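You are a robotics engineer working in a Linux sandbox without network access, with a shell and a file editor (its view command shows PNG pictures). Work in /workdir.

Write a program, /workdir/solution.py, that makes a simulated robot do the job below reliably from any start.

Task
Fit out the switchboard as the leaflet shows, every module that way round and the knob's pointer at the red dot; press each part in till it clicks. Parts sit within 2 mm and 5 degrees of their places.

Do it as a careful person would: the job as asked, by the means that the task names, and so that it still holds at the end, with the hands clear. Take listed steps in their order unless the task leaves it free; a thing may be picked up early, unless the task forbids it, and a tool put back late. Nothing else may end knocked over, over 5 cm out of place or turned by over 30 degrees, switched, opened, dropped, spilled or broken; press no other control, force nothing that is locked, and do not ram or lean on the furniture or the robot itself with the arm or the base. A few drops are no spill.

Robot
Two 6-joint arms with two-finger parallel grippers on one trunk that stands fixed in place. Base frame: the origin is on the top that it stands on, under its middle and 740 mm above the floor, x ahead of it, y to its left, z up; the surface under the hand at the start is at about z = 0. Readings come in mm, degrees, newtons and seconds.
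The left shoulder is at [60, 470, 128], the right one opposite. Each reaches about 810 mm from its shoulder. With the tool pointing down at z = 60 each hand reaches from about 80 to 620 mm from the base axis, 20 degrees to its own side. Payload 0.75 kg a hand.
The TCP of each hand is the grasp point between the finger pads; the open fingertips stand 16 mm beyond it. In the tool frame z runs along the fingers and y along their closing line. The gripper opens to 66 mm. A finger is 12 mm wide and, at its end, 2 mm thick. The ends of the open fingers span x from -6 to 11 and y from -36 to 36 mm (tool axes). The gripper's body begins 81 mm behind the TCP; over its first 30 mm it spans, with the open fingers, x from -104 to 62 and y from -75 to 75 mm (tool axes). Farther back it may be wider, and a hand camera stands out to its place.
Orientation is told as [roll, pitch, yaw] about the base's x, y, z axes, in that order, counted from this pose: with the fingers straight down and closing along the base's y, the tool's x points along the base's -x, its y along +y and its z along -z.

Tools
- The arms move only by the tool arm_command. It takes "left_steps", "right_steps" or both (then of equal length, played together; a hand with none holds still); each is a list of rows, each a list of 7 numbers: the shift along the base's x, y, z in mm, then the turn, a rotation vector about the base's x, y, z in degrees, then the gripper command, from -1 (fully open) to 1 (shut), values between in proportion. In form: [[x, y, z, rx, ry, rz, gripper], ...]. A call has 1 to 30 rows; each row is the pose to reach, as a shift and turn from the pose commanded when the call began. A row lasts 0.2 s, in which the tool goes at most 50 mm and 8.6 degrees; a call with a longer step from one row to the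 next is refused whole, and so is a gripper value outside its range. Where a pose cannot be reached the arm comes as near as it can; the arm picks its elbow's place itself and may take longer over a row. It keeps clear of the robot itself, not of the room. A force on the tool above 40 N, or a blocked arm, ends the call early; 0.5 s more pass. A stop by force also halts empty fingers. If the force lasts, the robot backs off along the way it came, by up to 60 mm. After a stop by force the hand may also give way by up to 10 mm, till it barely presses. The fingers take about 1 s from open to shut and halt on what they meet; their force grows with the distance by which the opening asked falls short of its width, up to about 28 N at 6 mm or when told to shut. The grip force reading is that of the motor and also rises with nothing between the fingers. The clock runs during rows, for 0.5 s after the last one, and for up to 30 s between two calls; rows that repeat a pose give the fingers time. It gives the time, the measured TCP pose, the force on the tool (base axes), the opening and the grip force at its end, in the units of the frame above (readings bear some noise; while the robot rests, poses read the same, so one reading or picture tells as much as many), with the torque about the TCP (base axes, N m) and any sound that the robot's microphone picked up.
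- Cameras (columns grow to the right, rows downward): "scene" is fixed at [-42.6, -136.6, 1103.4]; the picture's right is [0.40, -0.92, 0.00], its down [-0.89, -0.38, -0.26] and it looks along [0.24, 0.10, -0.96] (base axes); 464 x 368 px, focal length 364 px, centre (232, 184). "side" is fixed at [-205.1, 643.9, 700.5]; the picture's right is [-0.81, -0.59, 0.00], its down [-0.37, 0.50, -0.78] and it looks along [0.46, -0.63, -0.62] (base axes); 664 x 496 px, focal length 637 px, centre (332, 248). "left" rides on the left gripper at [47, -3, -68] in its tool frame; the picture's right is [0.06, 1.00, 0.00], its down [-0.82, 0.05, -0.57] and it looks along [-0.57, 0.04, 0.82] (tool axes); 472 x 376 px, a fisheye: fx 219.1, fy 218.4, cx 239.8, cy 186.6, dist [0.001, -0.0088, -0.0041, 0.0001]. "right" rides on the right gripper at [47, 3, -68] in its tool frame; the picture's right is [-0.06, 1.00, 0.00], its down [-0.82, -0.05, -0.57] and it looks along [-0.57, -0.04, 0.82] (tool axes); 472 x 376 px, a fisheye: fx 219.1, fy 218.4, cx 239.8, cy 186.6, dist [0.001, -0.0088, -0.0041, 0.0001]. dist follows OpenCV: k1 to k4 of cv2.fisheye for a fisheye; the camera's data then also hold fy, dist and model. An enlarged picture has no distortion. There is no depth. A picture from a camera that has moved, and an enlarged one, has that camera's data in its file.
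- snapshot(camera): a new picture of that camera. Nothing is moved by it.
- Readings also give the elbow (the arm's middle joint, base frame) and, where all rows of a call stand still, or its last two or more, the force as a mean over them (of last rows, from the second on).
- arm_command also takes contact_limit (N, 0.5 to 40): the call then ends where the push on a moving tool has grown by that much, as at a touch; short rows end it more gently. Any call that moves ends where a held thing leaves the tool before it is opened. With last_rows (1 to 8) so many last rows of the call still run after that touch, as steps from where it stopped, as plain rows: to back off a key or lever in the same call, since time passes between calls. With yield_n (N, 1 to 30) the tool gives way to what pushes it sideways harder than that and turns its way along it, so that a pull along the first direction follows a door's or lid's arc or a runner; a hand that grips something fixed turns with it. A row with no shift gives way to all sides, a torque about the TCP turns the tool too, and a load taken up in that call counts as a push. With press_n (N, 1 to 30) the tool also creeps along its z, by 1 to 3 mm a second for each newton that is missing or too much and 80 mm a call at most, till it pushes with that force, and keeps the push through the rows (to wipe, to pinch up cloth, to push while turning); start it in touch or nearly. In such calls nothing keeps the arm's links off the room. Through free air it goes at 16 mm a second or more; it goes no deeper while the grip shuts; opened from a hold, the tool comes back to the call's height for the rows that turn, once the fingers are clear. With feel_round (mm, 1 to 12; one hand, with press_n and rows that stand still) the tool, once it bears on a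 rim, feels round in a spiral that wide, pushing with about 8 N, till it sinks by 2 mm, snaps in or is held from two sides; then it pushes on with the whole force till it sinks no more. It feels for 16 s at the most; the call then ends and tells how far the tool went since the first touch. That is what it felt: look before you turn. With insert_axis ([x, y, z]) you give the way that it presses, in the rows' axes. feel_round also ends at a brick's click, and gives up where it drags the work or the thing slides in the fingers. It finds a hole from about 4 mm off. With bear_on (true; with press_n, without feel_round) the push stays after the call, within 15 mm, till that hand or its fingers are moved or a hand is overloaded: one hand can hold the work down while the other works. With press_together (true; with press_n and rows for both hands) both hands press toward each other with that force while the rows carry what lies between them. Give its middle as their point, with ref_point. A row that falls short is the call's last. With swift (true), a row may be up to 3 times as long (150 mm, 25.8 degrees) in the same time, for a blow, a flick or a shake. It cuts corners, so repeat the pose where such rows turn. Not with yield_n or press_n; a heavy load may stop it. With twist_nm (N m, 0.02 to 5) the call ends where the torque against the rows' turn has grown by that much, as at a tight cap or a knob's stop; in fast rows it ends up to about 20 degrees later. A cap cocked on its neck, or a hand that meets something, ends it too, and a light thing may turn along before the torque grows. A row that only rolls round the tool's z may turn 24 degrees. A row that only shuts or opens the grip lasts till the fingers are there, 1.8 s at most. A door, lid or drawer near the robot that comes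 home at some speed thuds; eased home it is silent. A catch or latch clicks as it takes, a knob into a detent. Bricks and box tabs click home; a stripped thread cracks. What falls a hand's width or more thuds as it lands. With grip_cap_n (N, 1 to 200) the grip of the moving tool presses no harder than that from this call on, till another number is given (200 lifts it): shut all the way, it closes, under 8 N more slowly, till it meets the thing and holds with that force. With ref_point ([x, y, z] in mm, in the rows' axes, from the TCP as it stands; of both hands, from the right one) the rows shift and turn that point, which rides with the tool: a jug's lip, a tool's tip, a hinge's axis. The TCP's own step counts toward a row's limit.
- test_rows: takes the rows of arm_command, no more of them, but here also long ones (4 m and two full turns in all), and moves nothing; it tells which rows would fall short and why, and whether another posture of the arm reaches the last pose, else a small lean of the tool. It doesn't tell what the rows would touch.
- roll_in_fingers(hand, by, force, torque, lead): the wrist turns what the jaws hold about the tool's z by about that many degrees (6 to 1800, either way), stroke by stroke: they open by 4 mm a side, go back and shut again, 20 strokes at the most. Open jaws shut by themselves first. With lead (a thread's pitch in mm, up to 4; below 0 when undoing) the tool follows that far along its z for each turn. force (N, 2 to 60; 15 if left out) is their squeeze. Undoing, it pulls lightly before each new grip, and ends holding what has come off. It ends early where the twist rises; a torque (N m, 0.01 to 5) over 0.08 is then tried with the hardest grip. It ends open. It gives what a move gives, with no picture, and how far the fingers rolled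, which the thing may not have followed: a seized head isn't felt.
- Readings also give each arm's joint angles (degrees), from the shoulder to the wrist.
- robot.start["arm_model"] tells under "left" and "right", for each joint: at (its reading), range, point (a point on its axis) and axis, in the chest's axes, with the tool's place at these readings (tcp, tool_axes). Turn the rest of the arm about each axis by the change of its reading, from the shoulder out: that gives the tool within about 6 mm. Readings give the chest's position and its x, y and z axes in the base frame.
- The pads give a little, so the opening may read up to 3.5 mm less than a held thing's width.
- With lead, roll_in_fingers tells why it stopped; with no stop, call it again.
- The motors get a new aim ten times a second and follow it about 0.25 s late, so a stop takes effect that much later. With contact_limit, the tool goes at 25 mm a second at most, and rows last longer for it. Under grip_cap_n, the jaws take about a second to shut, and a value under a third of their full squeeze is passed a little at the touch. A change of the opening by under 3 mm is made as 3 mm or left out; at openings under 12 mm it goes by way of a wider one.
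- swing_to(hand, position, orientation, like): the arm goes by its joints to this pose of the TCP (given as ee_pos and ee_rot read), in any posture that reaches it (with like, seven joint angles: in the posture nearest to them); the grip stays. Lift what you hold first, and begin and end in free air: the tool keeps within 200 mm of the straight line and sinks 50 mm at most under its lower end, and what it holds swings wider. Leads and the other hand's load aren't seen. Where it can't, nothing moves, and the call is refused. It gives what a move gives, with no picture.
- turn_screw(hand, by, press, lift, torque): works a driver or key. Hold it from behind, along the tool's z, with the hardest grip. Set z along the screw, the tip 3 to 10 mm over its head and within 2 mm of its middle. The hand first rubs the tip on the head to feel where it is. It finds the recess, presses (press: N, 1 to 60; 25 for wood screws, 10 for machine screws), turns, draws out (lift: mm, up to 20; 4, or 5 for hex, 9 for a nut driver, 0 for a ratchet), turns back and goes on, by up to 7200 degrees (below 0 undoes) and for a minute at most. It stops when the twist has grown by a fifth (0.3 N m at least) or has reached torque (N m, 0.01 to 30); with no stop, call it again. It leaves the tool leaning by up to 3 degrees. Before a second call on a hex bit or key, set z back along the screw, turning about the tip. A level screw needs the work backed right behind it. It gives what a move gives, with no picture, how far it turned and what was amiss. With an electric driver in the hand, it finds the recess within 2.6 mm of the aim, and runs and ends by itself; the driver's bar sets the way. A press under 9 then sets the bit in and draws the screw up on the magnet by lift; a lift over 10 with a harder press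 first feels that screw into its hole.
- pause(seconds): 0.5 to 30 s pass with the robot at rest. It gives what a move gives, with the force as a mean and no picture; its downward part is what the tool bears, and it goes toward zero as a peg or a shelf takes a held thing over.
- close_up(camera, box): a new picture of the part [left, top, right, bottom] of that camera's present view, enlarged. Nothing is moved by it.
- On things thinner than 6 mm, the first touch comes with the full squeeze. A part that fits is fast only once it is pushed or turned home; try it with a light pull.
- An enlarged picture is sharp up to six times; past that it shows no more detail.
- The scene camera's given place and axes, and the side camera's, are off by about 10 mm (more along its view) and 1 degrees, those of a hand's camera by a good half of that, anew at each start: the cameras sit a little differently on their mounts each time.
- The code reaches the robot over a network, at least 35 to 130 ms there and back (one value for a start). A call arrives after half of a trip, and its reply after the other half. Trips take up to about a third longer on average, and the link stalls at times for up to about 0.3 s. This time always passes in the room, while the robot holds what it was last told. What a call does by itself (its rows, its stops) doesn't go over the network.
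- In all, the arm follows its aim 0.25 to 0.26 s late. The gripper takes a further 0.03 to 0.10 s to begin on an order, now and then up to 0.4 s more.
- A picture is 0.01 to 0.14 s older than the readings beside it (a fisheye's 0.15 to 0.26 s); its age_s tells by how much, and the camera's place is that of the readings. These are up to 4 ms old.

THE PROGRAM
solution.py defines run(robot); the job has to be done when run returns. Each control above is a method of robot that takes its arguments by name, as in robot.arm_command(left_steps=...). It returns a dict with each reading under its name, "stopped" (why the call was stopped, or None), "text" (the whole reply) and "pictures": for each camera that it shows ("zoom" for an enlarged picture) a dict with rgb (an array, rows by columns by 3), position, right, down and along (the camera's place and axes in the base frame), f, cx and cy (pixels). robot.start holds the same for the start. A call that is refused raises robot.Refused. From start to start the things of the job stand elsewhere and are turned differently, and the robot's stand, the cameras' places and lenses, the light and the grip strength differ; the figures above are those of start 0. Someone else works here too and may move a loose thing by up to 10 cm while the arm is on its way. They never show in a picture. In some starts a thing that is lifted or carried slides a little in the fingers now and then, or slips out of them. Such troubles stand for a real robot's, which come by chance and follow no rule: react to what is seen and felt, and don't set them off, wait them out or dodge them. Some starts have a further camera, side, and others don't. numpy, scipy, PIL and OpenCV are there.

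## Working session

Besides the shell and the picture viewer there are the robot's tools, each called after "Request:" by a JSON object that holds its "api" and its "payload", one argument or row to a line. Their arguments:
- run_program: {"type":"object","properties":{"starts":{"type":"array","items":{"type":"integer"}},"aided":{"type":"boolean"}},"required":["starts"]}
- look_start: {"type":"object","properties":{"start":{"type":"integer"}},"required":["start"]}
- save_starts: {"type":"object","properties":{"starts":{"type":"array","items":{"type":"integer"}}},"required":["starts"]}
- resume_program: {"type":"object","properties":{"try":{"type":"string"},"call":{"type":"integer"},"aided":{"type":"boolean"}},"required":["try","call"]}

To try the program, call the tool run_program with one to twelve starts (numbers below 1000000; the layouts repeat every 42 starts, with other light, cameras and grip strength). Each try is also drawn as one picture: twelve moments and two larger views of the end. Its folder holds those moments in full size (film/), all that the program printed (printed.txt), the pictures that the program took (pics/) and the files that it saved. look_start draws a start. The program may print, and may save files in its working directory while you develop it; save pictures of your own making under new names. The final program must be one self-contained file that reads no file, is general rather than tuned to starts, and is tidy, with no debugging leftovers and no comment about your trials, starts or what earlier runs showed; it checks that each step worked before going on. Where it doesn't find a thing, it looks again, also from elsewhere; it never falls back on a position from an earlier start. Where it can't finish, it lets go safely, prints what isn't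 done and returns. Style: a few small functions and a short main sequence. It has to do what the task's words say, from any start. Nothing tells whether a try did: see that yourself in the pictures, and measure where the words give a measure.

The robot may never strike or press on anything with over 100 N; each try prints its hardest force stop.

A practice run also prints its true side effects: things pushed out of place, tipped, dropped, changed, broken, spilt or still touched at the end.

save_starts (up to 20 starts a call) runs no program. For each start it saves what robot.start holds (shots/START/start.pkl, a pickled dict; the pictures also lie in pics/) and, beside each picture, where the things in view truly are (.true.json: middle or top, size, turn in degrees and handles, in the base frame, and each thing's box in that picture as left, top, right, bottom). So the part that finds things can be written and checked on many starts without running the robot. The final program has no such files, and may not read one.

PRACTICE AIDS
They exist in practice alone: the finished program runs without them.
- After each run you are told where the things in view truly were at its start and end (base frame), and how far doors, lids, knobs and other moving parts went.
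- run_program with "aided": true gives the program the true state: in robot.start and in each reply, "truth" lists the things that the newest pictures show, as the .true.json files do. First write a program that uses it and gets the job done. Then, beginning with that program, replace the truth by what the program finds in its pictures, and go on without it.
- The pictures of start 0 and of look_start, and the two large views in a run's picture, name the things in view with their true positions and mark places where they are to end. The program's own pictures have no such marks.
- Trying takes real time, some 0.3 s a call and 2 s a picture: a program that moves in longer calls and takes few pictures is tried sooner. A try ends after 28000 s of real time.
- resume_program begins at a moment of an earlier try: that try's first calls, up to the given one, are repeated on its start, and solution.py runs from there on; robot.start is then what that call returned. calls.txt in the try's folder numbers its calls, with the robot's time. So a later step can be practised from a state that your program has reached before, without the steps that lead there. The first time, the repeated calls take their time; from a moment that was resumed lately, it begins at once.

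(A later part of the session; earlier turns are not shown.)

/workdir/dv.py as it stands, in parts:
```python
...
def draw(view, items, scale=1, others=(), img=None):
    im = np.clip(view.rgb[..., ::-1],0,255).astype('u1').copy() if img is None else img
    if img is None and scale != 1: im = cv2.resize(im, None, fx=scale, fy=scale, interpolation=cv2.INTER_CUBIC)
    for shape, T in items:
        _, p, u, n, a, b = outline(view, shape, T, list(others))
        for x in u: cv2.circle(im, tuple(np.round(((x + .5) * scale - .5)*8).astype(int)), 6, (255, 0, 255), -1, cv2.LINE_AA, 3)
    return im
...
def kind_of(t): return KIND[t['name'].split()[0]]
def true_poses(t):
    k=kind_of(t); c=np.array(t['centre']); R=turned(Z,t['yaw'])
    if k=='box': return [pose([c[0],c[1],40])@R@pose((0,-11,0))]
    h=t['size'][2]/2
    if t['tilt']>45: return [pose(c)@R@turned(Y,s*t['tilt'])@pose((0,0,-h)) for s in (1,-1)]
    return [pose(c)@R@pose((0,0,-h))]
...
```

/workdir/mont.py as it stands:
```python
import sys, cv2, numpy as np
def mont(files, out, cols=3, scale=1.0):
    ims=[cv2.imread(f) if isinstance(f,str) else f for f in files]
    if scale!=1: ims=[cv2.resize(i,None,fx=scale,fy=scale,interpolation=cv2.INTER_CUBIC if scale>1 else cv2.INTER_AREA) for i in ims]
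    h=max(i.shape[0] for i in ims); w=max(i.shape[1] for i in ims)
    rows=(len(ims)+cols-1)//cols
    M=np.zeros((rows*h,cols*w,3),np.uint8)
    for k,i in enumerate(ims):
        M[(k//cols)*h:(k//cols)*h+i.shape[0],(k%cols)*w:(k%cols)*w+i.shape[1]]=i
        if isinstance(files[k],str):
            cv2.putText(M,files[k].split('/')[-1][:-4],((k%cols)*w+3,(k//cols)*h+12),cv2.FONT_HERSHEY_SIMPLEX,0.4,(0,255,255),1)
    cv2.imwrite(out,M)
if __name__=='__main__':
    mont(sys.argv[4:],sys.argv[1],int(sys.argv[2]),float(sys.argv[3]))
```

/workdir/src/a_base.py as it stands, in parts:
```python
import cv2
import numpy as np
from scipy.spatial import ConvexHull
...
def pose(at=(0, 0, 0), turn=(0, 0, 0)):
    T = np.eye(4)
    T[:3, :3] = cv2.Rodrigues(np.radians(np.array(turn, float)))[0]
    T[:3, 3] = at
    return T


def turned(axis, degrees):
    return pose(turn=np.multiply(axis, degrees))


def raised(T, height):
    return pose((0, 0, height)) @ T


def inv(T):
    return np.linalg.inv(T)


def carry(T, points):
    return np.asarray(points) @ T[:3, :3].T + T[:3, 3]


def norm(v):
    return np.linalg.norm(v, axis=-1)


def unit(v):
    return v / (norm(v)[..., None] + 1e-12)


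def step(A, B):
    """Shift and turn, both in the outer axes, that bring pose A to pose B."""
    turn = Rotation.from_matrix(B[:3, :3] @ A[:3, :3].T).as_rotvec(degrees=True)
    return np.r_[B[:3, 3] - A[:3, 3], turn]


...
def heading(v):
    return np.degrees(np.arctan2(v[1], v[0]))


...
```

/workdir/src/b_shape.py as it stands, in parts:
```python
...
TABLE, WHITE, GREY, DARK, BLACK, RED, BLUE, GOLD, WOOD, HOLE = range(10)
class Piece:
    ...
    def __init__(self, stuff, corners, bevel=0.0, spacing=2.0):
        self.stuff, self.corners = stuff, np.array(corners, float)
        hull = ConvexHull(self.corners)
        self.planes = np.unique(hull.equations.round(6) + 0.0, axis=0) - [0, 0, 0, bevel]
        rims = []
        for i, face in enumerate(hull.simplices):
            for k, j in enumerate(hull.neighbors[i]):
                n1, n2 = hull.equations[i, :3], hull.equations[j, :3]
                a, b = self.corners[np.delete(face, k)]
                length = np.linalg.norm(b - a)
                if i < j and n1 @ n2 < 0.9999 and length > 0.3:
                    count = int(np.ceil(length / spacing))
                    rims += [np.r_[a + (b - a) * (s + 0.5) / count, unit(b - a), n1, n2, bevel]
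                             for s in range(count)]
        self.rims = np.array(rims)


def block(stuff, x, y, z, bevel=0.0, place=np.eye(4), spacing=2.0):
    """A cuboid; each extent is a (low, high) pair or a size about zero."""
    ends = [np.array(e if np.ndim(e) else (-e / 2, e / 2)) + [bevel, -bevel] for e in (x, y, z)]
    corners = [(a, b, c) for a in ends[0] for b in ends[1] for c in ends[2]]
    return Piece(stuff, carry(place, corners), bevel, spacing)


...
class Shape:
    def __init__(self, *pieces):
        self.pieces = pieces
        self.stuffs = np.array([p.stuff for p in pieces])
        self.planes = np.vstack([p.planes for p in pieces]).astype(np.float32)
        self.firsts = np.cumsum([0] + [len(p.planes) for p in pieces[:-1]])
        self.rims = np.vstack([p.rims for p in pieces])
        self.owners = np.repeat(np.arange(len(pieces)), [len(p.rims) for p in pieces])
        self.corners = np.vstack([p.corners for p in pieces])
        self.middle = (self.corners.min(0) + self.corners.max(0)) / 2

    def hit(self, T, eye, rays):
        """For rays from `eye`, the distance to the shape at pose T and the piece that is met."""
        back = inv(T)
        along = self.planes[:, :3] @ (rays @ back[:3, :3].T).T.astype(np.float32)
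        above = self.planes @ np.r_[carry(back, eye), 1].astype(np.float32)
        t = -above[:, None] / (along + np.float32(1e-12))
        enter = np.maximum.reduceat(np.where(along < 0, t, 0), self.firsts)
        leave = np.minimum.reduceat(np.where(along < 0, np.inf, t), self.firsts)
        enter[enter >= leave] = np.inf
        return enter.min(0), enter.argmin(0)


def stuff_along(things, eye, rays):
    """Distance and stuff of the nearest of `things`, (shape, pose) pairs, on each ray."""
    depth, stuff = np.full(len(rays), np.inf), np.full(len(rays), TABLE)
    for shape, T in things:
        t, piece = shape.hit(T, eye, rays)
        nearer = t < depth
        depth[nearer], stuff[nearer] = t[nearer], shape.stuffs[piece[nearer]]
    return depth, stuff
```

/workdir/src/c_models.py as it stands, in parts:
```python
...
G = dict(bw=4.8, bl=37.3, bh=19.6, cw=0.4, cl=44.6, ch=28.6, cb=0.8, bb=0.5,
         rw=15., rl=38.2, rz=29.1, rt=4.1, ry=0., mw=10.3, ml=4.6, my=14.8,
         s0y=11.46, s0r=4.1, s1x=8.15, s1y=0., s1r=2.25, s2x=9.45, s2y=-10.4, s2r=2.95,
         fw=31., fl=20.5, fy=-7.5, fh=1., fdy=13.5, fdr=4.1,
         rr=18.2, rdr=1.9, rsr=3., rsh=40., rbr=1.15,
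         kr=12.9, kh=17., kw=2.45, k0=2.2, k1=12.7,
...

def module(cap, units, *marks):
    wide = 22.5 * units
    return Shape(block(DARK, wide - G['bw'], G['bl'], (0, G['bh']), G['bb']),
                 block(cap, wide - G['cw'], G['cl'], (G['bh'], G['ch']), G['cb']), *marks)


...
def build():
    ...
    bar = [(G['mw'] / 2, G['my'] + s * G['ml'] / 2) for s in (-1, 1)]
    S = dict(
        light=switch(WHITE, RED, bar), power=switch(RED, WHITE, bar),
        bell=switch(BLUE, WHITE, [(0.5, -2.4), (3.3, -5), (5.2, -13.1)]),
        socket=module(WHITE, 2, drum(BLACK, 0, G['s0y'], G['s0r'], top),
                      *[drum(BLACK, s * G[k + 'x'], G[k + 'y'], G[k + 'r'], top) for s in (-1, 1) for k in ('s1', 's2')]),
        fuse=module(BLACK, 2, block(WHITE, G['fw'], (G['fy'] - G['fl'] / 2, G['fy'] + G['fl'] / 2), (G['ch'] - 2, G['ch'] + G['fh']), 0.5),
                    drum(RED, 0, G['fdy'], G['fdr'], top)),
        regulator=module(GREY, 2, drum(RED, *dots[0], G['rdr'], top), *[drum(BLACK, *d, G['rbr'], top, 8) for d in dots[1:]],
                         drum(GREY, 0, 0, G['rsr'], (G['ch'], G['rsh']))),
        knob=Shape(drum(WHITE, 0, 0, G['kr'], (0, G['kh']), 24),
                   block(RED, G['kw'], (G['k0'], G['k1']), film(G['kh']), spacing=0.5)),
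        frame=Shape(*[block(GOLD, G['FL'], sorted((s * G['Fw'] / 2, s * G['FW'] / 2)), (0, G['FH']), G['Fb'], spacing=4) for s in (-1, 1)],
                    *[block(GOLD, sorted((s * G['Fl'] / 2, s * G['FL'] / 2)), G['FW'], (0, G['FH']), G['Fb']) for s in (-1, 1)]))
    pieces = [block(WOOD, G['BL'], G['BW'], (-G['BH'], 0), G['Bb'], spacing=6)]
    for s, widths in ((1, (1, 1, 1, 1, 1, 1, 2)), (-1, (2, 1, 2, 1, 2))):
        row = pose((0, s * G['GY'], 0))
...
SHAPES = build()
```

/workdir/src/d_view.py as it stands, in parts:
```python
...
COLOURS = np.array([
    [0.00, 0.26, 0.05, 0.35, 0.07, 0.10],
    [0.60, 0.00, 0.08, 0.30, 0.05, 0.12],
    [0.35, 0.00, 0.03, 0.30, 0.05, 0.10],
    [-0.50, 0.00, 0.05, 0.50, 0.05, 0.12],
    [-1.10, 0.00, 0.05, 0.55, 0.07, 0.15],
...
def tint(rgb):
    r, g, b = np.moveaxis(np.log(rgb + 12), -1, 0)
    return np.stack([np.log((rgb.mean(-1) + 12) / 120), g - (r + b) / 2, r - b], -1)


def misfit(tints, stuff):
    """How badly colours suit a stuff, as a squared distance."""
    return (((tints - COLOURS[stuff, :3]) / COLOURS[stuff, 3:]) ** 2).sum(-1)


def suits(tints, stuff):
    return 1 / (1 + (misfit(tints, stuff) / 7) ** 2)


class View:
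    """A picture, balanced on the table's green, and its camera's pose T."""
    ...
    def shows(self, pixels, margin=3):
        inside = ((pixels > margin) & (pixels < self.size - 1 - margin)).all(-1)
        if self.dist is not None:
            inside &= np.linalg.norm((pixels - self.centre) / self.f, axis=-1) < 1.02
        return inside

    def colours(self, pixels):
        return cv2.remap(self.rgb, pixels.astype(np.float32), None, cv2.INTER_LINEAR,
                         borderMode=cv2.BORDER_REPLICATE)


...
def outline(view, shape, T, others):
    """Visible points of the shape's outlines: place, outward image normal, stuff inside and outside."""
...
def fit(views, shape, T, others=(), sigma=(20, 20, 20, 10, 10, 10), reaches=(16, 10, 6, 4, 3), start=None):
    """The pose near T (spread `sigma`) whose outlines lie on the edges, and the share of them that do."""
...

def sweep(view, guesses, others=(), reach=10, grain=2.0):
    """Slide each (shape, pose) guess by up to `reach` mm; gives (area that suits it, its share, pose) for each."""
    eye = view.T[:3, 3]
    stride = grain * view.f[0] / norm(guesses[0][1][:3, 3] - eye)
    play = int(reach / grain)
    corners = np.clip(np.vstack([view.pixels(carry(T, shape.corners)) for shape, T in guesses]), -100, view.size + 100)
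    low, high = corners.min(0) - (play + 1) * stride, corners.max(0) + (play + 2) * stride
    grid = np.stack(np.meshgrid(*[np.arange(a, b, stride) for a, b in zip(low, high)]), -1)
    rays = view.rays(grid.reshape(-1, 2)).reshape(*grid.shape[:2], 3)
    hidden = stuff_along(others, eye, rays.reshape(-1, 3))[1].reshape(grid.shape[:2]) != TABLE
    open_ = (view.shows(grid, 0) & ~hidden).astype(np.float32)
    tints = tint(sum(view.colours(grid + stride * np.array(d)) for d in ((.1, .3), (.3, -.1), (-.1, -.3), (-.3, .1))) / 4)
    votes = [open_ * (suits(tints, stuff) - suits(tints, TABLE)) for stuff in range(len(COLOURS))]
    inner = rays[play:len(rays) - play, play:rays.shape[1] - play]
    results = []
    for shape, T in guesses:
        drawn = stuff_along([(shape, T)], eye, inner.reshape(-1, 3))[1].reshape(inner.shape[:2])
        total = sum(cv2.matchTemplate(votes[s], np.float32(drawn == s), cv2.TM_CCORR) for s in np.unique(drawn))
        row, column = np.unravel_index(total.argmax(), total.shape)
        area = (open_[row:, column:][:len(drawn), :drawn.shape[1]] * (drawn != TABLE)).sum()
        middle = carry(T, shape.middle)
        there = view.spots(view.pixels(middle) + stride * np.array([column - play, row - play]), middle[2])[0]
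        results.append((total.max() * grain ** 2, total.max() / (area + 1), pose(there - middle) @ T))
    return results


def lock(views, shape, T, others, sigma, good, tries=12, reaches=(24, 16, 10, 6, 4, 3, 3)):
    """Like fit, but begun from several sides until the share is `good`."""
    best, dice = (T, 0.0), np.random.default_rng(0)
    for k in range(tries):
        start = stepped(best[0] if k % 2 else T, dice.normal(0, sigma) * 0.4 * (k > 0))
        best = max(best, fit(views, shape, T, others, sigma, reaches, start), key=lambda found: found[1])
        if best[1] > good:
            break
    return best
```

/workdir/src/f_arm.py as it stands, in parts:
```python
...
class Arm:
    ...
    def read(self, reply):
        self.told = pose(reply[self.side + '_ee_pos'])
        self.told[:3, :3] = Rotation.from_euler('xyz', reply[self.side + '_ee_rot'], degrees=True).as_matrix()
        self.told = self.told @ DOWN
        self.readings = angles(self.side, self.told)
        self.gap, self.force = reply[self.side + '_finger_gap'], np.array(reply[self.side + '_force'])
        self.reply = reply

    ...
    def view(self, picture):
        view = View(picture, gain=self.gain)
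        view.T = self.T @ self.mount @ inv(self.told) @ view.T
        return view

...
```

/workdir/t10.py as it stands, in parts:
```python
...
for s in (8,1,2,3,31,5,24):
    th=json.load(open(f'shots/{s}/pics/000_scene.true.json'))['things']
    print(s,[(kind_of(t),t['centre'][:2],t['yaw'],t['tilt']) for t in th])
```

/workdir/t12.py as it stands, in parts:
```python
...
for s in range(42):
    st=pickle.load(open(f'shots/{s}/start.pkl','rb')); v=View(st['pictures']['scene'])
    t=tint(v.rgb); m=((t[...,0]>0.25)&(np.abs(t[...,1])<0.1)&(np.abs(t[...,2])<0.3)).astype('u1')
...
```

View /workdir/v/a.png

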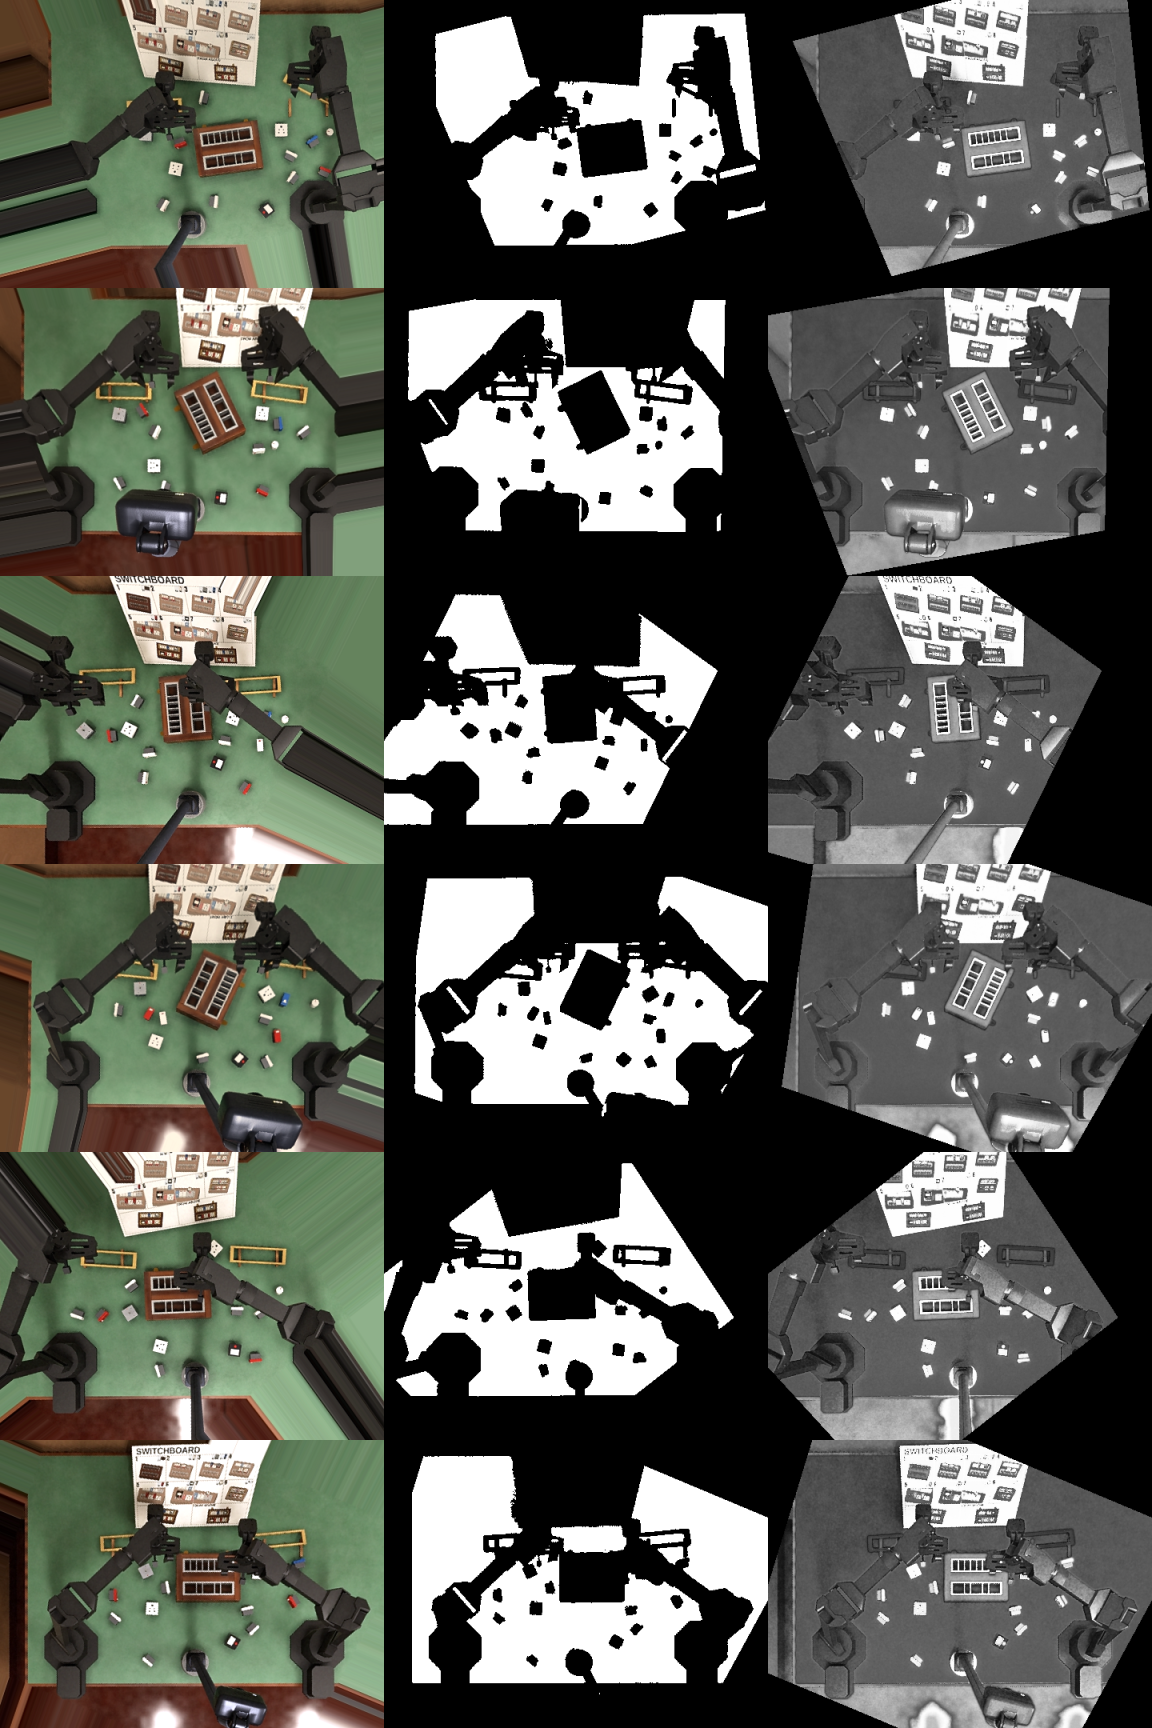

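```bash
cd /workdir; python3 - <<'EOF'
s=open('src/b_shape.py').read()
s=s.replace('''        self.rims = np.array(rims)
''','''        self.rims = np.array(rims)

    def moved(self, T):
        piece, R = copy.copy(self), T[:3, :3].T
        piece.corners, piece.planes = carry(T, self.corners), self.planes @ inv(T)
        piece.rims = np.hstack([carry(T, self.rims[:, :3]), *[self.rims[:, k:k + 3] @ R for k in (3, 6, 9)], self.rims[:, 12:]])
        return piece
''')
open('src/b_shape.py','w').write(s)
s=open('src/a_base.py').read()
s=s.replace('import cv2\n','import copy\n\nimport cv2\n')
open('src/a_base.py','w').write(s)
s=open('src/c_models.py').read()
s=s.replace('''def module(cap''','''for _k in 'bl bh cl ch rw rl rz mw ml my s0y s0r s1x s1r s2x s2y s2r fw fl fy fdy fdr rr'.split(): G[_k] *= 1.012
G.update(bw=4.6, cw=0.1, unit=22.62)


def module(cap''').replace("wide = 22.5 * units","wide = G['unit'] * units")
open('src/c_models.py','w').write(s)
EOF
cat > src/g_find.py <<'EOF'
# ---------------------------------------------------------------- finding things

NARROW, WIDE = ('light', 'power', 'bell'), ('socket', 'fuse', 'regulator')
SMALL = NARROW + WIDE + ('knob',)
CELL, CORNER = 3, np.array([-240, -720])
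GRID = CORNER + CELL * np.indices((360, 480)).transpose(1, 2, 0)


def cells(points):
    """Where points fall on the table's grid."""
    index = np.clip(((points[..., :2] - CORNER) / CELL + 0.5).astype(int), 0, np.array(GRID.shape[:2]) - 1)
    return index[..., 0], index[..., 1]


def disc(radius):
    return cv2.getStructuringElement(cv2.MORPH_ELLIPSE, (2 * round(radius / CELL) + 1,) * 2)


def from_above(view, height):
    """The picture's tints on the table's grid, and where the picture shows it."""
    points = np.dstack([GRID, np.full(GRID.shape[:2], height)])
    pixels, sight = view.pixels(points), unit(view.T[:3, 3] - points)
    return tint(view.colours(pixels)), view.shows(pixels, 0) & (sight[..., 2] > 0.45)


def rests(kind):
    """The ways in which a part can lie, about the origin; upright first."""
    tilts = [0 * X] + dict(frame=[], box=[], knob=[180 * X, 90 * Y, -90 * Y]).get(
        kind, [83.6 * Y, -83.6 * Y, 79.5 * X, -79.5 * X, 180 * X])
    shape, ways = SHAPES[kind], []
    for tilt in tilts:
        T = pose(turn=tilt) @ pose(-shape.middle)
        ways.append(raised(T, 0.5 * (tilt != 0).any() - carry(T, shape.corners)[:, 2].min() + 0.5 * (tilt == 0).all() * (kind != 'knob') * 0 ))
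    return ways


def lying(kinds, spot, ways=3, turns=range(0, 360, 15)):
    """Guesses, (kind, pose), of parts lying at a spot."""
    return [(kind, pose(spot, a * Z) @ rest) for kind in kinds for rest in RESTS[kind][:ways] for a in turns]


def twins(kind, T):
    """The kinds and poses that have the same outline."""
    kinds, turns = (NARROW, 2) if kind in NARROW else (WIDE, 4) if kind in WIDE else ([kind], dict(knob=24, box=2).get(kind, 1))
    return [(k, T @ turned(Z, 360 * n / turns)) for k in kinds for n in range(turns)]


def ranked(view, guesses, others, reach, grain):
    """The guesses, slid to where they suit the picture, the best first: (score, kind, pose)."""
    found = sweep(view, [(SHAPES[kind], T) for kind, T in guesses], others, reach, grain)
    return sorted([(score, kind, T) for (score, _, T), (kind, _) in zip(found, guesses)], key=lambda f: -f[0])


def recognise(view, guesses, others, reach, sigma, grain=2.0, tries=3):
    """The kind and pose that the picture shows best, and the share of its outlines that are seen."""
    results = []
    for _, kind, T in ranked(view, guesses, others, reach, grain)[:tries]:
        T, _ = fit([view], SHAPES[kind], T, others, sigma, (24, 14, 8, 5))
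        score, kind, T = ranked(view, twins(kind, T), others, 0, grain / 3)[0]
        T, share = fit([view], SHAPES[kind], T, others, sigma, (8, 5, 3))
        results.append((score * (1 + share), kind, T, share))
    return max(results, key=lambda r: r[0])[1:]


def lumps(view, taken):
    """Spots, outside the cells that are `taken`, where something of a part's size and colours lies."""
    tints, seen = from_above(view, 15)
    green = seen & (suits(tints, TABLE) > 0.5)
    solid = cv2.morphologyEx(np.uint8(seen & ~green & ~taken), cv2.MORPH_OPEN, disc(6))
    solid &= ~cv2.dilate(cv2.morphologyEx(solid | taken, cv2.MORPH_OPEN, disc(42)), disc(3))
    depth = cv2.GaussianBlur(cv2.distanceTransform(solid, cv2.DIST_L2, 3), (0, 0), 1.5) * CELL
    gay = cv2.blur(np.float32(solid & ((tints[..., 0] > 0) | (np.abs(tints[..., 2]) > 0.5))), (15, 15)) * 45 ** 2
    edged = cv2.blur(np.float32(green), (31, 31))
    spots = []
    for spot in GRID[(depth > 5) & (depth == cv2.dilate(depth, disc(15))) & (gay > 60) & (edged > 0.25)]:
        if all(norm(spot - s[:2]) > 20 for s in spots):
            spots.append(np.r_[spot, 0])
    return spots


def patches(view, stuff, height, gap):
    """The outlines, on the table, of the patches of one stuff with gaps closed; the largest first."""
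    tints, seen = from_above(view, height)
    mask = seen & (misfit(tints, stuff) < np.minimum(9, misfit(tints, TABLE) / 2))
    mask = cv2.morphologyEx(np.uint8(mask), cv2.MORPH_CLOSE, disc(gap))
    mask = cv2.morphologyEx(mask, cv2.MORPH_OPEN, disc(gap))
    rings = cv2.findContours(mask, cv2.RETR_EXTERNAL, cv2.CHAIN_APPROX_NONE)[0]
    return [np.float32(CORNER + CELL * ring[:, 0, ::-1]) for ring in sorted(rings, key=cv2.contourArea, reverse=True)]


def find_leaflet(view):
    """The pose of the middle of the leaflet's foot, x pointing behind it."""
    for ring in patches(view, WHITE, 0, 21):
        hull = cv2.approxPolyDP(cv2.convexHull(ring), 8, True)[:, 0]
        sides = [(a, b) for a, b in zip(hull, np.roll(hull, 1, 0)) if abs(b - a)[1] > max(250, abs(b - a)[0])]
        if sides and ring[:, 0].min() > 250:
            a, b = sorted(min(sides, key=lambda side: side[0][0] + side[1][0]), key=lambda end: end[1])
            return pose(np.r_[(a + b) / 2, 0], (heading(b - a) - 90) * Z)


RESTS = {kind: rests(kind) for kind in SMALL + ('frame', 'box')}


EOF
python3 - <<'EOF'
s=open('/workdir/src/g_find.py').read()
a=s.index("    shape, ways = SHAPES[kind], []"); b=s.index("def lying")
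s=s[:a]+'''    shape = SHAPES[kind]
    ways = [pose(turn=tilt) @ pose(-shape.middle) for tilt in tilts]
    return [raised(T, -min(carry(T, p.corners)[:, 2].min() - p.bevel for p in shape.pieces)) for T in ways]


'''+s[b:]
open('/workdir/src/g_find.py','w').write(s)
s=open('/workdir/src/b_shape.py').read()
s=s.replace("self.stuff, self.corners = stuff, np.array(corners, float)","self.stuff, self.corners, self.bevel = stuff, np.array(corners, float), bevel")
open('/workdir/src/b_shape.py','w').write(s)
EOF
cat > t13.py <<'EOF'
from dv import *
ims=[]; miss=0; tot=0; false=0
for s in range(42):
    st=pickle.load(open(f'shots/{s}/start.pkl','rb')); v=View(st['pictures']['scene'])
    th=json.load(open(f'shots/{s}/pics/000_scene.true.json'))['things']
    TB=true_poses([t for t in th if kind_of(t)=='box'][0])[0]
    t0=time.time()
    sc,k,B=ranked(v,lying(['box'],(290,-30,0),1,range(0,180,8)),[],220,6)[0]
    B,sh=fit([v],SHAPES['box'],B,[],(10,10,20,1,1,5),(6,4,3))
    d=step(TB,B); d[5]=(d[5]+90)%180-90
    taken=np.zeros(GRID.shape[:2],'u1'); i,j=cells(carry(B,SHAPES['box'].corners)); cv2.fillConvexPoly(taken,cv2.convexHull(np.c_[j,i].astype('i4')),1)
    sp=np.array(lumps(v,taken>0)); 
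    P=np.array([t['centre'] for t in th if kind_of(t) not in('box','frame')])+np.r_[d[:2],0]
    D=norm(P[:,None,:2]-sp[None,:,:2]); lf=find_leaflet(v)
    fr=[cv2.minAreaRect(r) for r in patches(v,GOLD,12,30)]
    print(s,'box',d[[0,1,2,5]].round(),round(sh,2),'parts',len(P),'missed',(D.min(1)>22).sum(),'false',(D.min(0)>22).sum(),'leaf',None if lf is None else (lf[:2,3].round(),round(heading(lf[:3,0]))),'frames',[np.round(f[1]) for f in fr],round(time.time()-t0,1))
    im=np.clip(v.rgb[...,::-1],0,255).astype('u1').copy()
    for p in v.pixels(sp+15*Z): cv2.circle(im,tuple(p.round().astype(int)),8,(255,0,255))
    for p in v.pixels(P[D.min(1)>22]): cv2.circle(im,tuple(p.round().astype(int)),10,(0,255,255))
    if lf is not None: cv2.polylines(im,[v.pixels(carry(lf,[(0,-210,0),(0,210,0)])).round().astype('i4')],False,(0,0,255))
    ims.append(im)
mont(ims[:12],'v/a.png',4,0.8)
EOF
python3 t13.py
```

```text
0 box [  2.  -1. -22.  -1.] 0.76 parts 13 missed 1 false 21 leaf (array([466., -56.]), -7) frames [array([618., 165.]), array([366., 156.]), array([149., 226.]), array([208.,  77.]), array([118., 160.]), array([ 78., 204.]), array([126., 108.]), array([91., 74.]), array([63., 87.])] 0.2
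1 box [-2. -2.  1.  1.] 0.72 parts 13 missed 1 false 6 leaf (array([837., -51.]), 0) frames [array([391., 265.]), array([219.,  45.]), array([102., 105.]), array([33., 66.])] 0.2
2 box [ 0. 26. -9. -0.] 0.7 parts 13 missed 0 false 6 leaf (array([516.,  93.]), 2) frames [array([167., 158.]), array([142., 193.]), array([99., 66.]), array([66., 78.])] 0.2
3 box [-0. -9.  4. -2.] 0.49 parts 13 missed 0 false 19 leaf (array([568., -18.]), 0) frames [array([399., 315.]), array([162., 465.]), array([ 87., 222.]), array([200.,  76.]), array([102.,  99.]), array([102.,  75.])] 0.2
4 box [ 5. -2. 11.  0.] 0.68 parts 13 missed 0 false 21 leaf (array([ 837., -244.]), 0) frames [array([185., 249.]), array([184.,  90.]), array([209.,  82.]), array([215.,  78.]), array([ 48., 336.]), array([ 84., 117.]), array([102.,  33.])] 0.2
5 box [-17.   0.   3.  -0.] 0.48 parts 13 missed 1 false 13 leaf (array([516.,  32.]), -2) frames [array([397., 244.]), array([144., 159.]), array([ 72., 171.]), array([ 80., 130.]), array([39., 72.])] 0.2
6 box [ 1. -7.  6. -1.] 0.55 parts 13 missed 0 false 16 leaf (array([537., -56.]), 1) frames [array([153., 224.]), array([210.,  72.]), array([121., 153.]), array([150.,  69.]), array([114.,  87.]), array([103.,  73.]), array([108.,  65.]), array([59., 59.])] 0.2
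7 box [-27. -16. -19.  -0.] 0.66 parts 13 missed 1 false 28 leaf (array([530., -10.]), 4) frames [array([106., 428.]), array([369.,  99.]), array([153., 237.]), array([68., 76.]), array([66., 72.]), array([36., 69.])] 0.2
8 box [-11. -13.  -4.   0.] 0.84 parts 13 missed 0 false 14 leaf (array([ 417., -110.]), 0) frames [array([120., 235.]), array([ 91., 167.]), array([81., 84.]), array([81., 78.]), array([90., 69.])] 0.2
9 box [-16.   2.   2.  -0.] 0.39 parts 13 missed 0 false 19 leaf (array([492.,  81.]), -1) frames [array([828., 108.]), array([414., 145.]), array([212.,  77.]), array([ 33., 237.]), array([114.,  78.]), array([69., 78.])] 0.2
10 box [-29. -12.  -8.   0.] 0.64 parts 13 missed 0 false 36 leaf (array([765.,   9.]), 2) frames [array([210., 419.]), array([263., 143.]), array([279.,  75.]), array([297.,  33.]), array([162.,  69.]), array([ 51., 156.]), array([228.,  30.]), array([135.,  30.])] 0.2
11 box [-13.  -8.   0.  -0.] 0.6 parts 13 missed 0 false 24 leaf (array([360.,  39.]), 7) frames [array([339., 845.]), array([157., 255.]), array([ 82., 219.]), array([ 82., 214.]), array([176., 111.]), array([84., 63.]), array([36., 66.])] 0.2
12 box [ 16. -20.  -8.  -0.] 0.66 parts 13 missed 0 false 10 leaf (array([837., -93.]), 0) frames [array([393., 270.]), array([184., 223.]), array([ 45., 345.]), array([96., 66.])] 0.2
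13 box [ 1. -7.  4. -1.] 0.64 parts 13 missed 0 false 13 leaf (array([570.,  45.]), -9) frames [array([813., 279.]), array([168.,  96.]), array([261.,  48.]), array([174.,  73.])] 0.2
14 box [-15.   2.  -5.  -0.] 0.49 parts 13 missed 1 false 10 leaf (array([837.,  20.]), 0) frames [array([343., 295.]), array([267.,  75.]), array([160.,  87.]), array([59., 59.])] 0.2
15 box [-11.  11.   1.   0.] 0.58 parts 13 missed 1 false 19 leaf (array([526., 112.]), 7) frames [array([224., 248.]), array([117., 227.]), array([270.,  60.]), array([191.,  68.]), array([78., 83.]), array([78., 84.]), array([74., 74.]), array([39., 69.])] 0.2
16 box [ 9.  6. -4. -0.] 0.52 parts 13 missed 2 false 16 leaf (array([494.,  20.]), 0) frames [array([171., 267.]), array([297.,  87.]), array([321.,  90.]), array([ 96., 369.]), array([212.,  76.]), array([127.,  70.]), array([141.,  33.])] 0.2
17 box [-11. -20. -11.  -1.] 0.56 parts 13 missed 0 false 15 leaf (array([ 837., -111.]), 0) frames [array([236., 453.]), array([78., 78.]), array([59., 59.]), array([90., 33.])] 0.2
18 box [16. -5. -6.  0.] 0.8 parts 13 missed 2 false 2 leaf (array([532., -38.]), 8) frames [array([185., 227.]), array([117., 180.]), array([123.,  87.])] 0.3
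19 box [-6.  7. 13. -0.] 0.6 parts 13 missed 1 false 12 leaf (array([837., -62.]), 0) frames [array([205., 289.]), array([114., 258.]), array([237.,  90.]), array([396.,  42.]), array([169.,  70.])] 0.2
20 box [ 5.  4.  3. -1.] 0.61 parts 13 missed 1 false 25 leaf (array([ 813., -162.]), -11) frames [array([213., 220.]), array([ 93., 158.]), array([89., 70.]), array([66., 72.]), array([59., 59.])] 0.3
21 box [16. -8. 11.  0.] 0.69 parts 13 missed 0 false 25 leaf (array([542.,  20.]), 11) frames [array([173., 368.]), array([ 93., 381.]), array([288.,  75.]), array([219.,  84.]), array([ 83., 215.]), array([78., 81.])] 0.2
22 box [  4. -15.  -6.   1.] 0.64 parts 13 missed 0 false 12 leaf (array([837., -30.]), 0) frames [array([273.,  78.]), array([285.,  57.]), array([173., 129.]), array([ 88., 115.]), array([78., 85.]), array([62., 66.])] 0.2
23 box [-11.   4.   9.  -2.] 0.6 parts 13 missed 0 false 17 leaf (array([542., -28.]), 6) frames [array([168., 248.]), array([125., 247.]), array([183.,  81.]), array([345.,  42.]), array([ 76., 204.]), array([109.,  68.]), array([72., 78.])] 0.2
24 box [-23.   4.   3.  -1.] 0.63 parts 13 missed 1 false 6 leaf (array([774.,  -6.]), -9) frames [array([199., 376.]), array([366., 111.]), array([ 39., 162.])] 0.2
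25 box [-12.  11.  -8.  -0.] 0.59 parts 13 missed 1 false 9 leaf (array([549.,  86.]), -6) frames [array([ 99., 432.]), array([151., 234.]), array([270.,  63.]), array([ 99., 144.]), array([87., 74.]), array([72., 70.])] 0.2
26 box [ 14.  18. -28.   1.] 0.82 parts 13 missed 1 false 7 leaf (array([464., -57.]), 3) frames [array([110., 212.]), array([111., 208.]), array([105.,  51.]), array([63., 72.])] 0.3
27 box [ 36.   6. -10.  -0.] 0.62 parts 13 missed 0 false 28 leaf (array([516., -90.]), 11) frames [array([166., 181.]), array([120., 231.]), array([312.,  60.]), array([194.,  77.]), array([ 33., 291.]), array([165.,  63.]), array([204.,  45.]), array([84., 69.]), array([75., 66.]), array([75., 33.])] 0.2
28 box [  1. -10.  13.   0.] 0.54 parts 13 missed 2 false 19 leaf (array([567.,  44.]), 10) frames [array([258., 246.]), array([171., 249.]), array([214.,  73.]), array([163.,  71.])] 0.2
29 box [-17.  10.  -1.   1.] 0.69 parts 13 missed 1 false 17 leaf (array([ 837., -153.]), 0) frames [array([510.,  78.]), array([160., 251.]), array([ 84., 114.]), array([78., 74.]), array([64., 72.]), array([59., 59.])] 0.3
30 box [-6.  9.  3. -0.] 0.71 parts 13 missed 0 false 19 leaf (array([ 554., -111.]), 9) frames [array([750.,  93.]), array([173., 393.]), array([105., 477.]), array([213.,  72.]), array([66., 69.])] 0.2
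31 box [-19.  17. -17.  -0.] 0.63 parts 13 missed 0 false 9 leaf (array([837., -74.]), 0) frames [array([495.,  96.]), array([189., 295.]), array([279.,  90.]), array([207., 186.]), array([105.,  75.]), array([64., 62.])] 0.2
32 box [-16.   1.  -8.  -0.] 0.62 parts 13 missed 1 false 9 leaf (array([489.,   2.]), -3) frames [array([142., 204.]), array([ 86., 126.]), array([ 70., 121.]), array([72., 68.]), array([69., 66.])] 0.2
33 box [  3. -12. -12.   0.] 0.49 parts 13 missed 2 false 16 leaf (array([525., -45.]), 3) frames [array([401., 245.]), array([153.,  69.]), array([147.,  54.]), array([93., 81.]), array([81., 72.])] 0.2
34 box [ 20. -16.   4.  -1.] 0.55 parts 13 missed 1 false 25 leaf (array([ 837., -120.]), 0) frames [array([217., 388.]), array([205., 112.]), array([102., 153.]), array([118.,  80.]), array([113.,  74.])] 0.3
35 box [13.  1.  5. -0.] 0.5 parts 13 missed 0 false 21 leaf (array([546., -39.]), -3) frames [array([182., 275.]), array([140., 182.]), array([ 72., 105.]), array([83., 83.]), array([98., 66.]), array([72., 75.]), array([66., 66.])] 0.2
36 box [-11.  -5.  -5.  -0.] 0.69 parts 13 missed 3 false 18 leaf (array([530.,  54.]), 4) frames [array([393.,  63.]), array([147., 220.]), array([ 77., 211.]), array([122., 167.]), array([205.,  76.]), array([78., 93.]), array([85., 76.]), array([71., 60.])] 0.2
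37 box [-14.  -7.   7.   1.] 0.76 parts 13 missed 0 false 2 leaf (array([ 542., -176.]), 13) frames [array([168., 268.]), array([ 81., 441.]), array([112., 173.]), array([141., 185.]), array([117.,  93.])] 0.2
38 box [  9.   6. -13.   1.] 0.65 parts 13 missed 1 false 17 leaf (array([804., -80.]), -14) frames [array([357., 256.]), array([282.,  51.]), array([119.,  83.]), array([79., 75.])] 0.2
39 box [-14. -23.  -3.  -0.] 0.63 parts 13 missed 0 false 15 leaf (array([ 489., -135.]), 5) frames [array([263., 250.]), array([486.,  69.]), array([117.,  78.]), array([ 68., 114.]), array([63., 60.])] 0.2
40 box [ -6.  -9. -24.  -0.] 0.59 parts 13 missed 2 false 19 leaf (array([482.,   4.]), -1) frames [array([189., 393.]), array([105.,  69.]), array([ 39., 153.]), array([81., 30.])] 0.2
41 box [-0. 26. -3.  1.] 0.55 parts 13 missed 0 false 10 leaf (array([570.,  48.]), 1) frames [array([238., 811.]), array([441., 210.]), array([84., 72.])] 0.2
```

View /workdir/v/a.png

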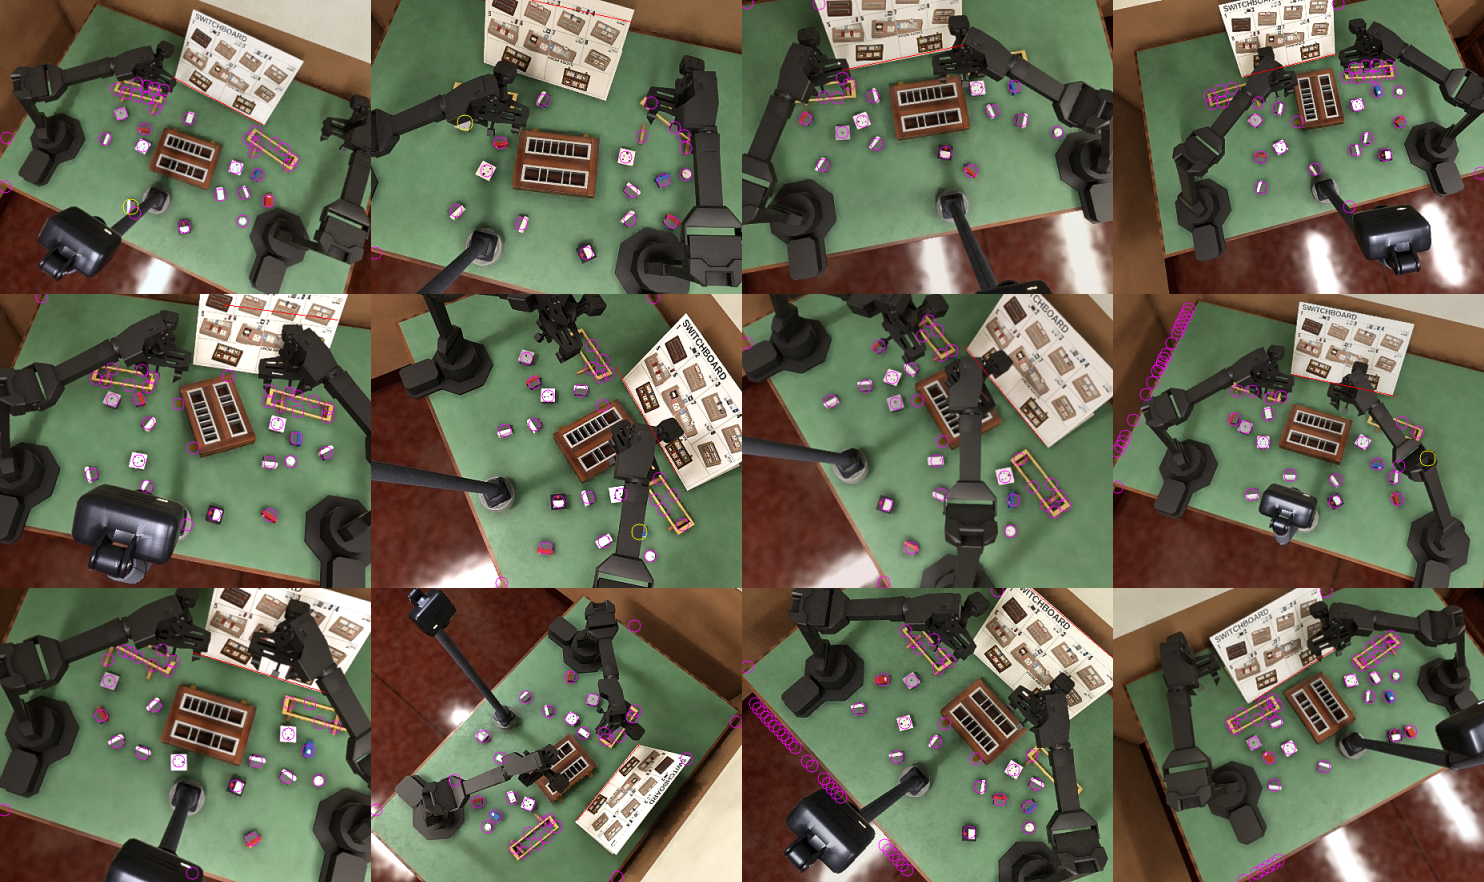

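```bash
cd /workdir; python3 - <<'EOF'
s=open('src/d_view.py').read()
a=s.index("def sweep("); b=s.index("def lock(")
s=s[:a]+'''def sweep(view, guesses, others, reach, grain):
    """Slide each (shape, pose) guess by up to `reach` mm; gives the area that speaks for it, and its pose."""
    eye, play = view.T[:3, 3], int(reach / grain)
    corners = np.vstack([carry(T, shape.corners) for shape, T in guesses])
    stride = grain * view.f[0] / norm(corners.mean(0) - eye)
    pixels = np.clip(view.pixels(corners), -300, view.size + 300)
    low, high = pixels.min(0) - (play + 3) * stride, pixels.max(0) + (play + 4) * stride
    grid = np.stack(np.meshgrid(*[np.arange(a, b, stride) for a, b in zip(low, high)]), -1)
    rays = view.rays(grid.reshape(-1, 2)).reshape(*grid.shape[:2], 3)
    depth, behind = (a.reshape(grid.shape[:2]) for a in stuff_along(others, eye, rays.reshape(-1, 3)))
    hidden = (behind != TABLE) & (eye[2] + np.minimum(depth, 1e4) * rays[..., 2] > corners[:, 2].max())
    tints = tint(sum(view.colours(grid + stride * np.array(d)) for d in ((.1, .3), (.3, -.1), (-.1, -.3), (-.3, .1))) / 4)
    shown, ground = np.float32(view.shows(grid, 0) & ~hidden), suits(tints, behind)
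    votes = [shown * (ground - 1) / 2] + [shown * (suits(tints, stuff) - ground) for stuff in range(1, len(COLOURS))]
    inner = rays[play:len(rays) - play, play:rays.shape[1] - play]
    results = []
    for shape, T in guesses:
        drawn = stuff_along([(shape, T)], eye, inner.reshape(-1, 3))[1].reshape(inner.shape[:2])
        near = cv2.dilate(np.uint8(drawn), np.ones((5, 5))) > 0
        total = sum(cv2.matchTemplate(votes[s], np.float32(near & (drawn == s)), cv2.TM_CCORR) for s in np.unique(drawn))
        row, column = np.unravel_index(total.argmax(), total.shape)
        middle = carry(T, shape.middle)
        there = view.spots(view.pixels(middle) + stride * np.array([column - play, row - play]), middle[2])[0]
        results.append((total.max() * grain ** 2, pose(there - middle) @ T if play else T))
    return results


'''+s[b:]
open('src/d_view.py','w').write(s)

s=open('src/b_shape.py').read()
a=s.index("    def hit("); b=s.index("def stuff_along")
s=s[:a]+'''    def hit(self, T, eye, rays):
        """For rays from `eye`, the distance to the shape at pose T and the piece that is met."""
        eye, rays = carry(inv(T), eye), rays @ T[:3, :3]
        sight = self.middle - eye
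        near = np.flatnonzero((rays @ sight) ** 2 > sight @ sight - self.radius ** 2)
        along = self.planes[:, :3] @ rays[near].T.astype(np.float32)
        t = -(self.planes @ np.r_[eye, 1].astype(np.float32))[:, None] / (along + np.float32(1e-12))
        enter = np.maximum.reduceat(np.where(along < 0, t, 0), self.firsts)
        enter[enter >= np.minimum.reduceat(np.where(along < 0, np.inf, t), self.firsts)] = np.inf
        depth, piece = np.full(len(rays), np.inf), np.zeros(len(rays), int)
        depth[near], piece[near] = enter.min(0), enter.argmin(0)
        return depth, piece


'''+s[b:]
s=s.replace('''self.corners.max(0)) / 2
''','''self.corners.max(0)) / 2
        self.radius = norm(self.corners - self.middle).max() + 2
''')
open('src/b_shape.py','w').write(s)

s=open('src/c_models.py').read()
s=s.replace('''    return S
''','''    S['leaflet'] = Shape(block(WHITE, (0, 1), 420, (0, 297), place=turned(Y, 30), spacing=8))
    return S
''')
open('src/c_models.py','w').write(s)

s=open('src/g_find.py').read()
a=s.index("def lumps("); 
s=s[:a]+'''def paint(canvas, points, value):
    cv2.fillConvexPoly(canvas, cv2.convexHull(np.int32(np.c_[cells(points)[::-1]])), float(value))


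def green_cells(view, height=0):
    tints, seen = from_above(view, height)
    return cv2.morphologyEx(np.uint8(seen & (suits(tints, TABLE) > 0.5)), cv2.MORPH_OPEN, disc(3))


def lumps(view, known):
    """Spots on the table, away from the known things, where something of a part's size and colours lies."""
    (tints, seen), green = from_above(view, 15), green_cells(view, 15)
    table, taken = np.zeros_like(green), np.zeros_like(green)
    paint(table, GRID[green > 0], 1)
    for shape, T in known:
        paint(taken, view.spots(view.pixels(carry(T, shape.corners)), 15), 1)
    solid = cv2.morphologyEx(table & np.uint8(seen) & ~green & ~cv2.dilate(taken, disc(6)), cv2.MORPH_OPEN, disc(6))
    solid &= ~cv2.morphologyEx(solid, cv2.MORPH_OPEN, disc(39))
    bright = np.isin(np.argmin([misfit(tints, stuff) for stuff in range(len(COLOURS))], 0), (WHITE, GREY, RED, BLUE))
    amount = cv2.GaussianBlur(np.float32(solid) * (0.2 + bright), (0, 0), 10 / CELL)
    peaks = (amount > 0.25) & (amount == cv2.dilate(amount, disc(18))) & (cv2.blur(np.float32(green), (31, 31)) > 0.2)
    return [np.r_[spot, 0] for spot in GRID[peaks][np.argsort(-amount[peaks])]]


RESTS = {kind: rests(kind) for kind in SMALL + ('frame', 'box')}


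'''
s=s.replace("for (score, _, T), (kind, _)","for (score, T), (kind, _)")
open('src/g_find.py','w').write(s)
EOF
cat > t13.py <<'EOF'
from dv import *
ims=[]; out=[]
for s in range(42):
    st=pickle.load(open(f'shots/{s}/start.pkl','rb')); v=View(st['pictures']['scene'])
    th=json.load(open(f'shots/{s}/pics/000_scene.true.json'))['things']
    TB=true_poses([t for t in th if kind_of(t)=='box'][0])[0]
    t0=time.time()
    sc,k,B=ranked(v,lying(['box'],(290,-30,0),1,range(0,180,8)),[],220,6)[0]
    B,sh=fit([v],SHAPES['box'],B,[],(10,10,20,1,1,5),(6,4,3))
    d=step(TB,B); d[5]=(d[5]+90)%180-90
    known=[(SHAPES['box'],B)]
    sl,k,Lf=ranked(v,[('leaflet',pose((540,0,0),a*Z)) for a in range(-24,25,4)],known,180,8)[0]
    Lf,shl=fit([v],SHAPES['leaflet'],Lf,known,(15,15,10,1,2,4),(8,5,3)); known.append((SHAPES['leaflet'],Lf))
    fr=[]
    for y in (300,-300):
        sf,k,F=ranked(v,lying(['frame'],(330,y,8),1,range(0,180,5)),known,360,3)[0]; known.append((SHAPES['frame'],F))
        fr+=[sf,min(norm(F[:2,3]-d[:2]-t['centre'][:2]) for t in th if kind_of(t)=='frame')]
    sp=np.array(lumps(v,known)); 
    P=np.array([t['centre'] for t in th if kind_of(t) not in('box','frame')])+np.r_[d[:2],0]
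    D=norm(P[:,None,:2]-sp[None,:,:2])
    out.append([s,sc/1000,d[5],sl/1000,shl*100,*fr,(D.min(1)>25).sum(),(D.min(0)>25).sum(),time.time()-t0])
    im=draw(v,known)
    for p in v.pixels(sp+15*Z): cv2.circle(im,tuple(p.round().astype(int)),8,(255,0,255))
    for p in v.pixels(P[D.min(1)>25]): cv2.circle(im,tuple(p.round().astype(int)),10,(0,255,255))
    ims.append(im)
np.set_printoptions(linewidth=250); print(np.round(out).astype(int).T[:, :21]); print(np.round(out).astype(int).T[:, 21:])
mont(ims[:12],'v/a.png',4,0.8)
EOF
python3 t13.py
```

```text
[[   0    1    2    3    4    5    6    7    8    9   10   11   12   13   14   15   16   17   18   19   20]
 [  32   35   35   31   31   27   25   33   35   29   34   32   28   32   30   31   31   30   33   32   36]
 [  -1    1    0   -2    0    0   -1    0    0    0    0    0    0   -1    0    0    0   -1    0    0   -1]
 [  86   65   46   78   57   71   75   74   55   54   72   79   60   80   74   71   67   71   49   64   56]
 [  99   86   77   82   70   92   88   90   70   92   75   85   44   77   83   95   89   79   66   66   82]
 [1096   20   44    0 1468  736   26  211   52    0  679 1743   79 1579   26  121   74   32   32   29   60]
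 [  15  505  275  237    8    2  181  385  294  225    5    3  318    2  304  337  268  439  284  348  299]
 [2096   61  136 1243 2552  844 1900  143 1188  941  135 2049  123  174   39 1280 1758   18   17 1049  286]
 [  13  337  420    5    6    3    1  539    3    4  370    3  303  250  299    3    4  388  295    6  505]
 [   0    0    0    0    0    0    0    1    0    0    0    0    0    0    1    0    0    0    0    0    0]
 [   1    0    0    0    1    0    0    0    0    2    0    0    1    0    2    1    0    0    1    2    0]
 [   1    1    1    1    1    1    1    1    1    1    1    1    1    1    1    1    1    1    1    1    1]]
[[  21   22   23   24   25   26   27   28   29   30   31   32   33   34   35   36   37   38   39   40   41]
 [  33   32   33   35   34   33   36   30   32   33   29   30   31   35   28   30   33   32   32   29   32]
 [   0    1   -2   -1    0    1    0    0    1    0    0    0    0   -1    0    0    1    1    0    0    1]
 [  67   76   67   64   76   61   66   80   72   80   82   59   68   65   75   61   59   58   65   75   67]
 [  68   76   92   66   92   77   80   87   85   69   89   94   89   89   88   83   88   75   71   94   87]
 [2288   67   45   81  100    0  451  803   97  491  166   14   77  127  110 2318  155   53   50   37   45]
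 [   4  254  301  269  405  381    5    5  324    3  426  280  297  297  281    5  644  331  452  324  295]
 [1543   68 1045  246   46  170  341 2146  261 1526   56    0  311  215  132 2561   67   84  494    0   33]
 [  10  296    8    3  537  440    3    9  470    1  511  379   10    6  297    6  280  332  490  231  296]
 [   0    0    0    0    0    1    0    1    1    0    0    0    2    0    0    2    0    0    0    1    0]
 [   1    0    0    0    0    0    0    0    1    0    0    0    0    0    0    0    0    0    1    1    0]
 [   1    1    1    1    1    1    1    1    1    1    1    1    1    1    1    1    1    1    1    1    1]]
```

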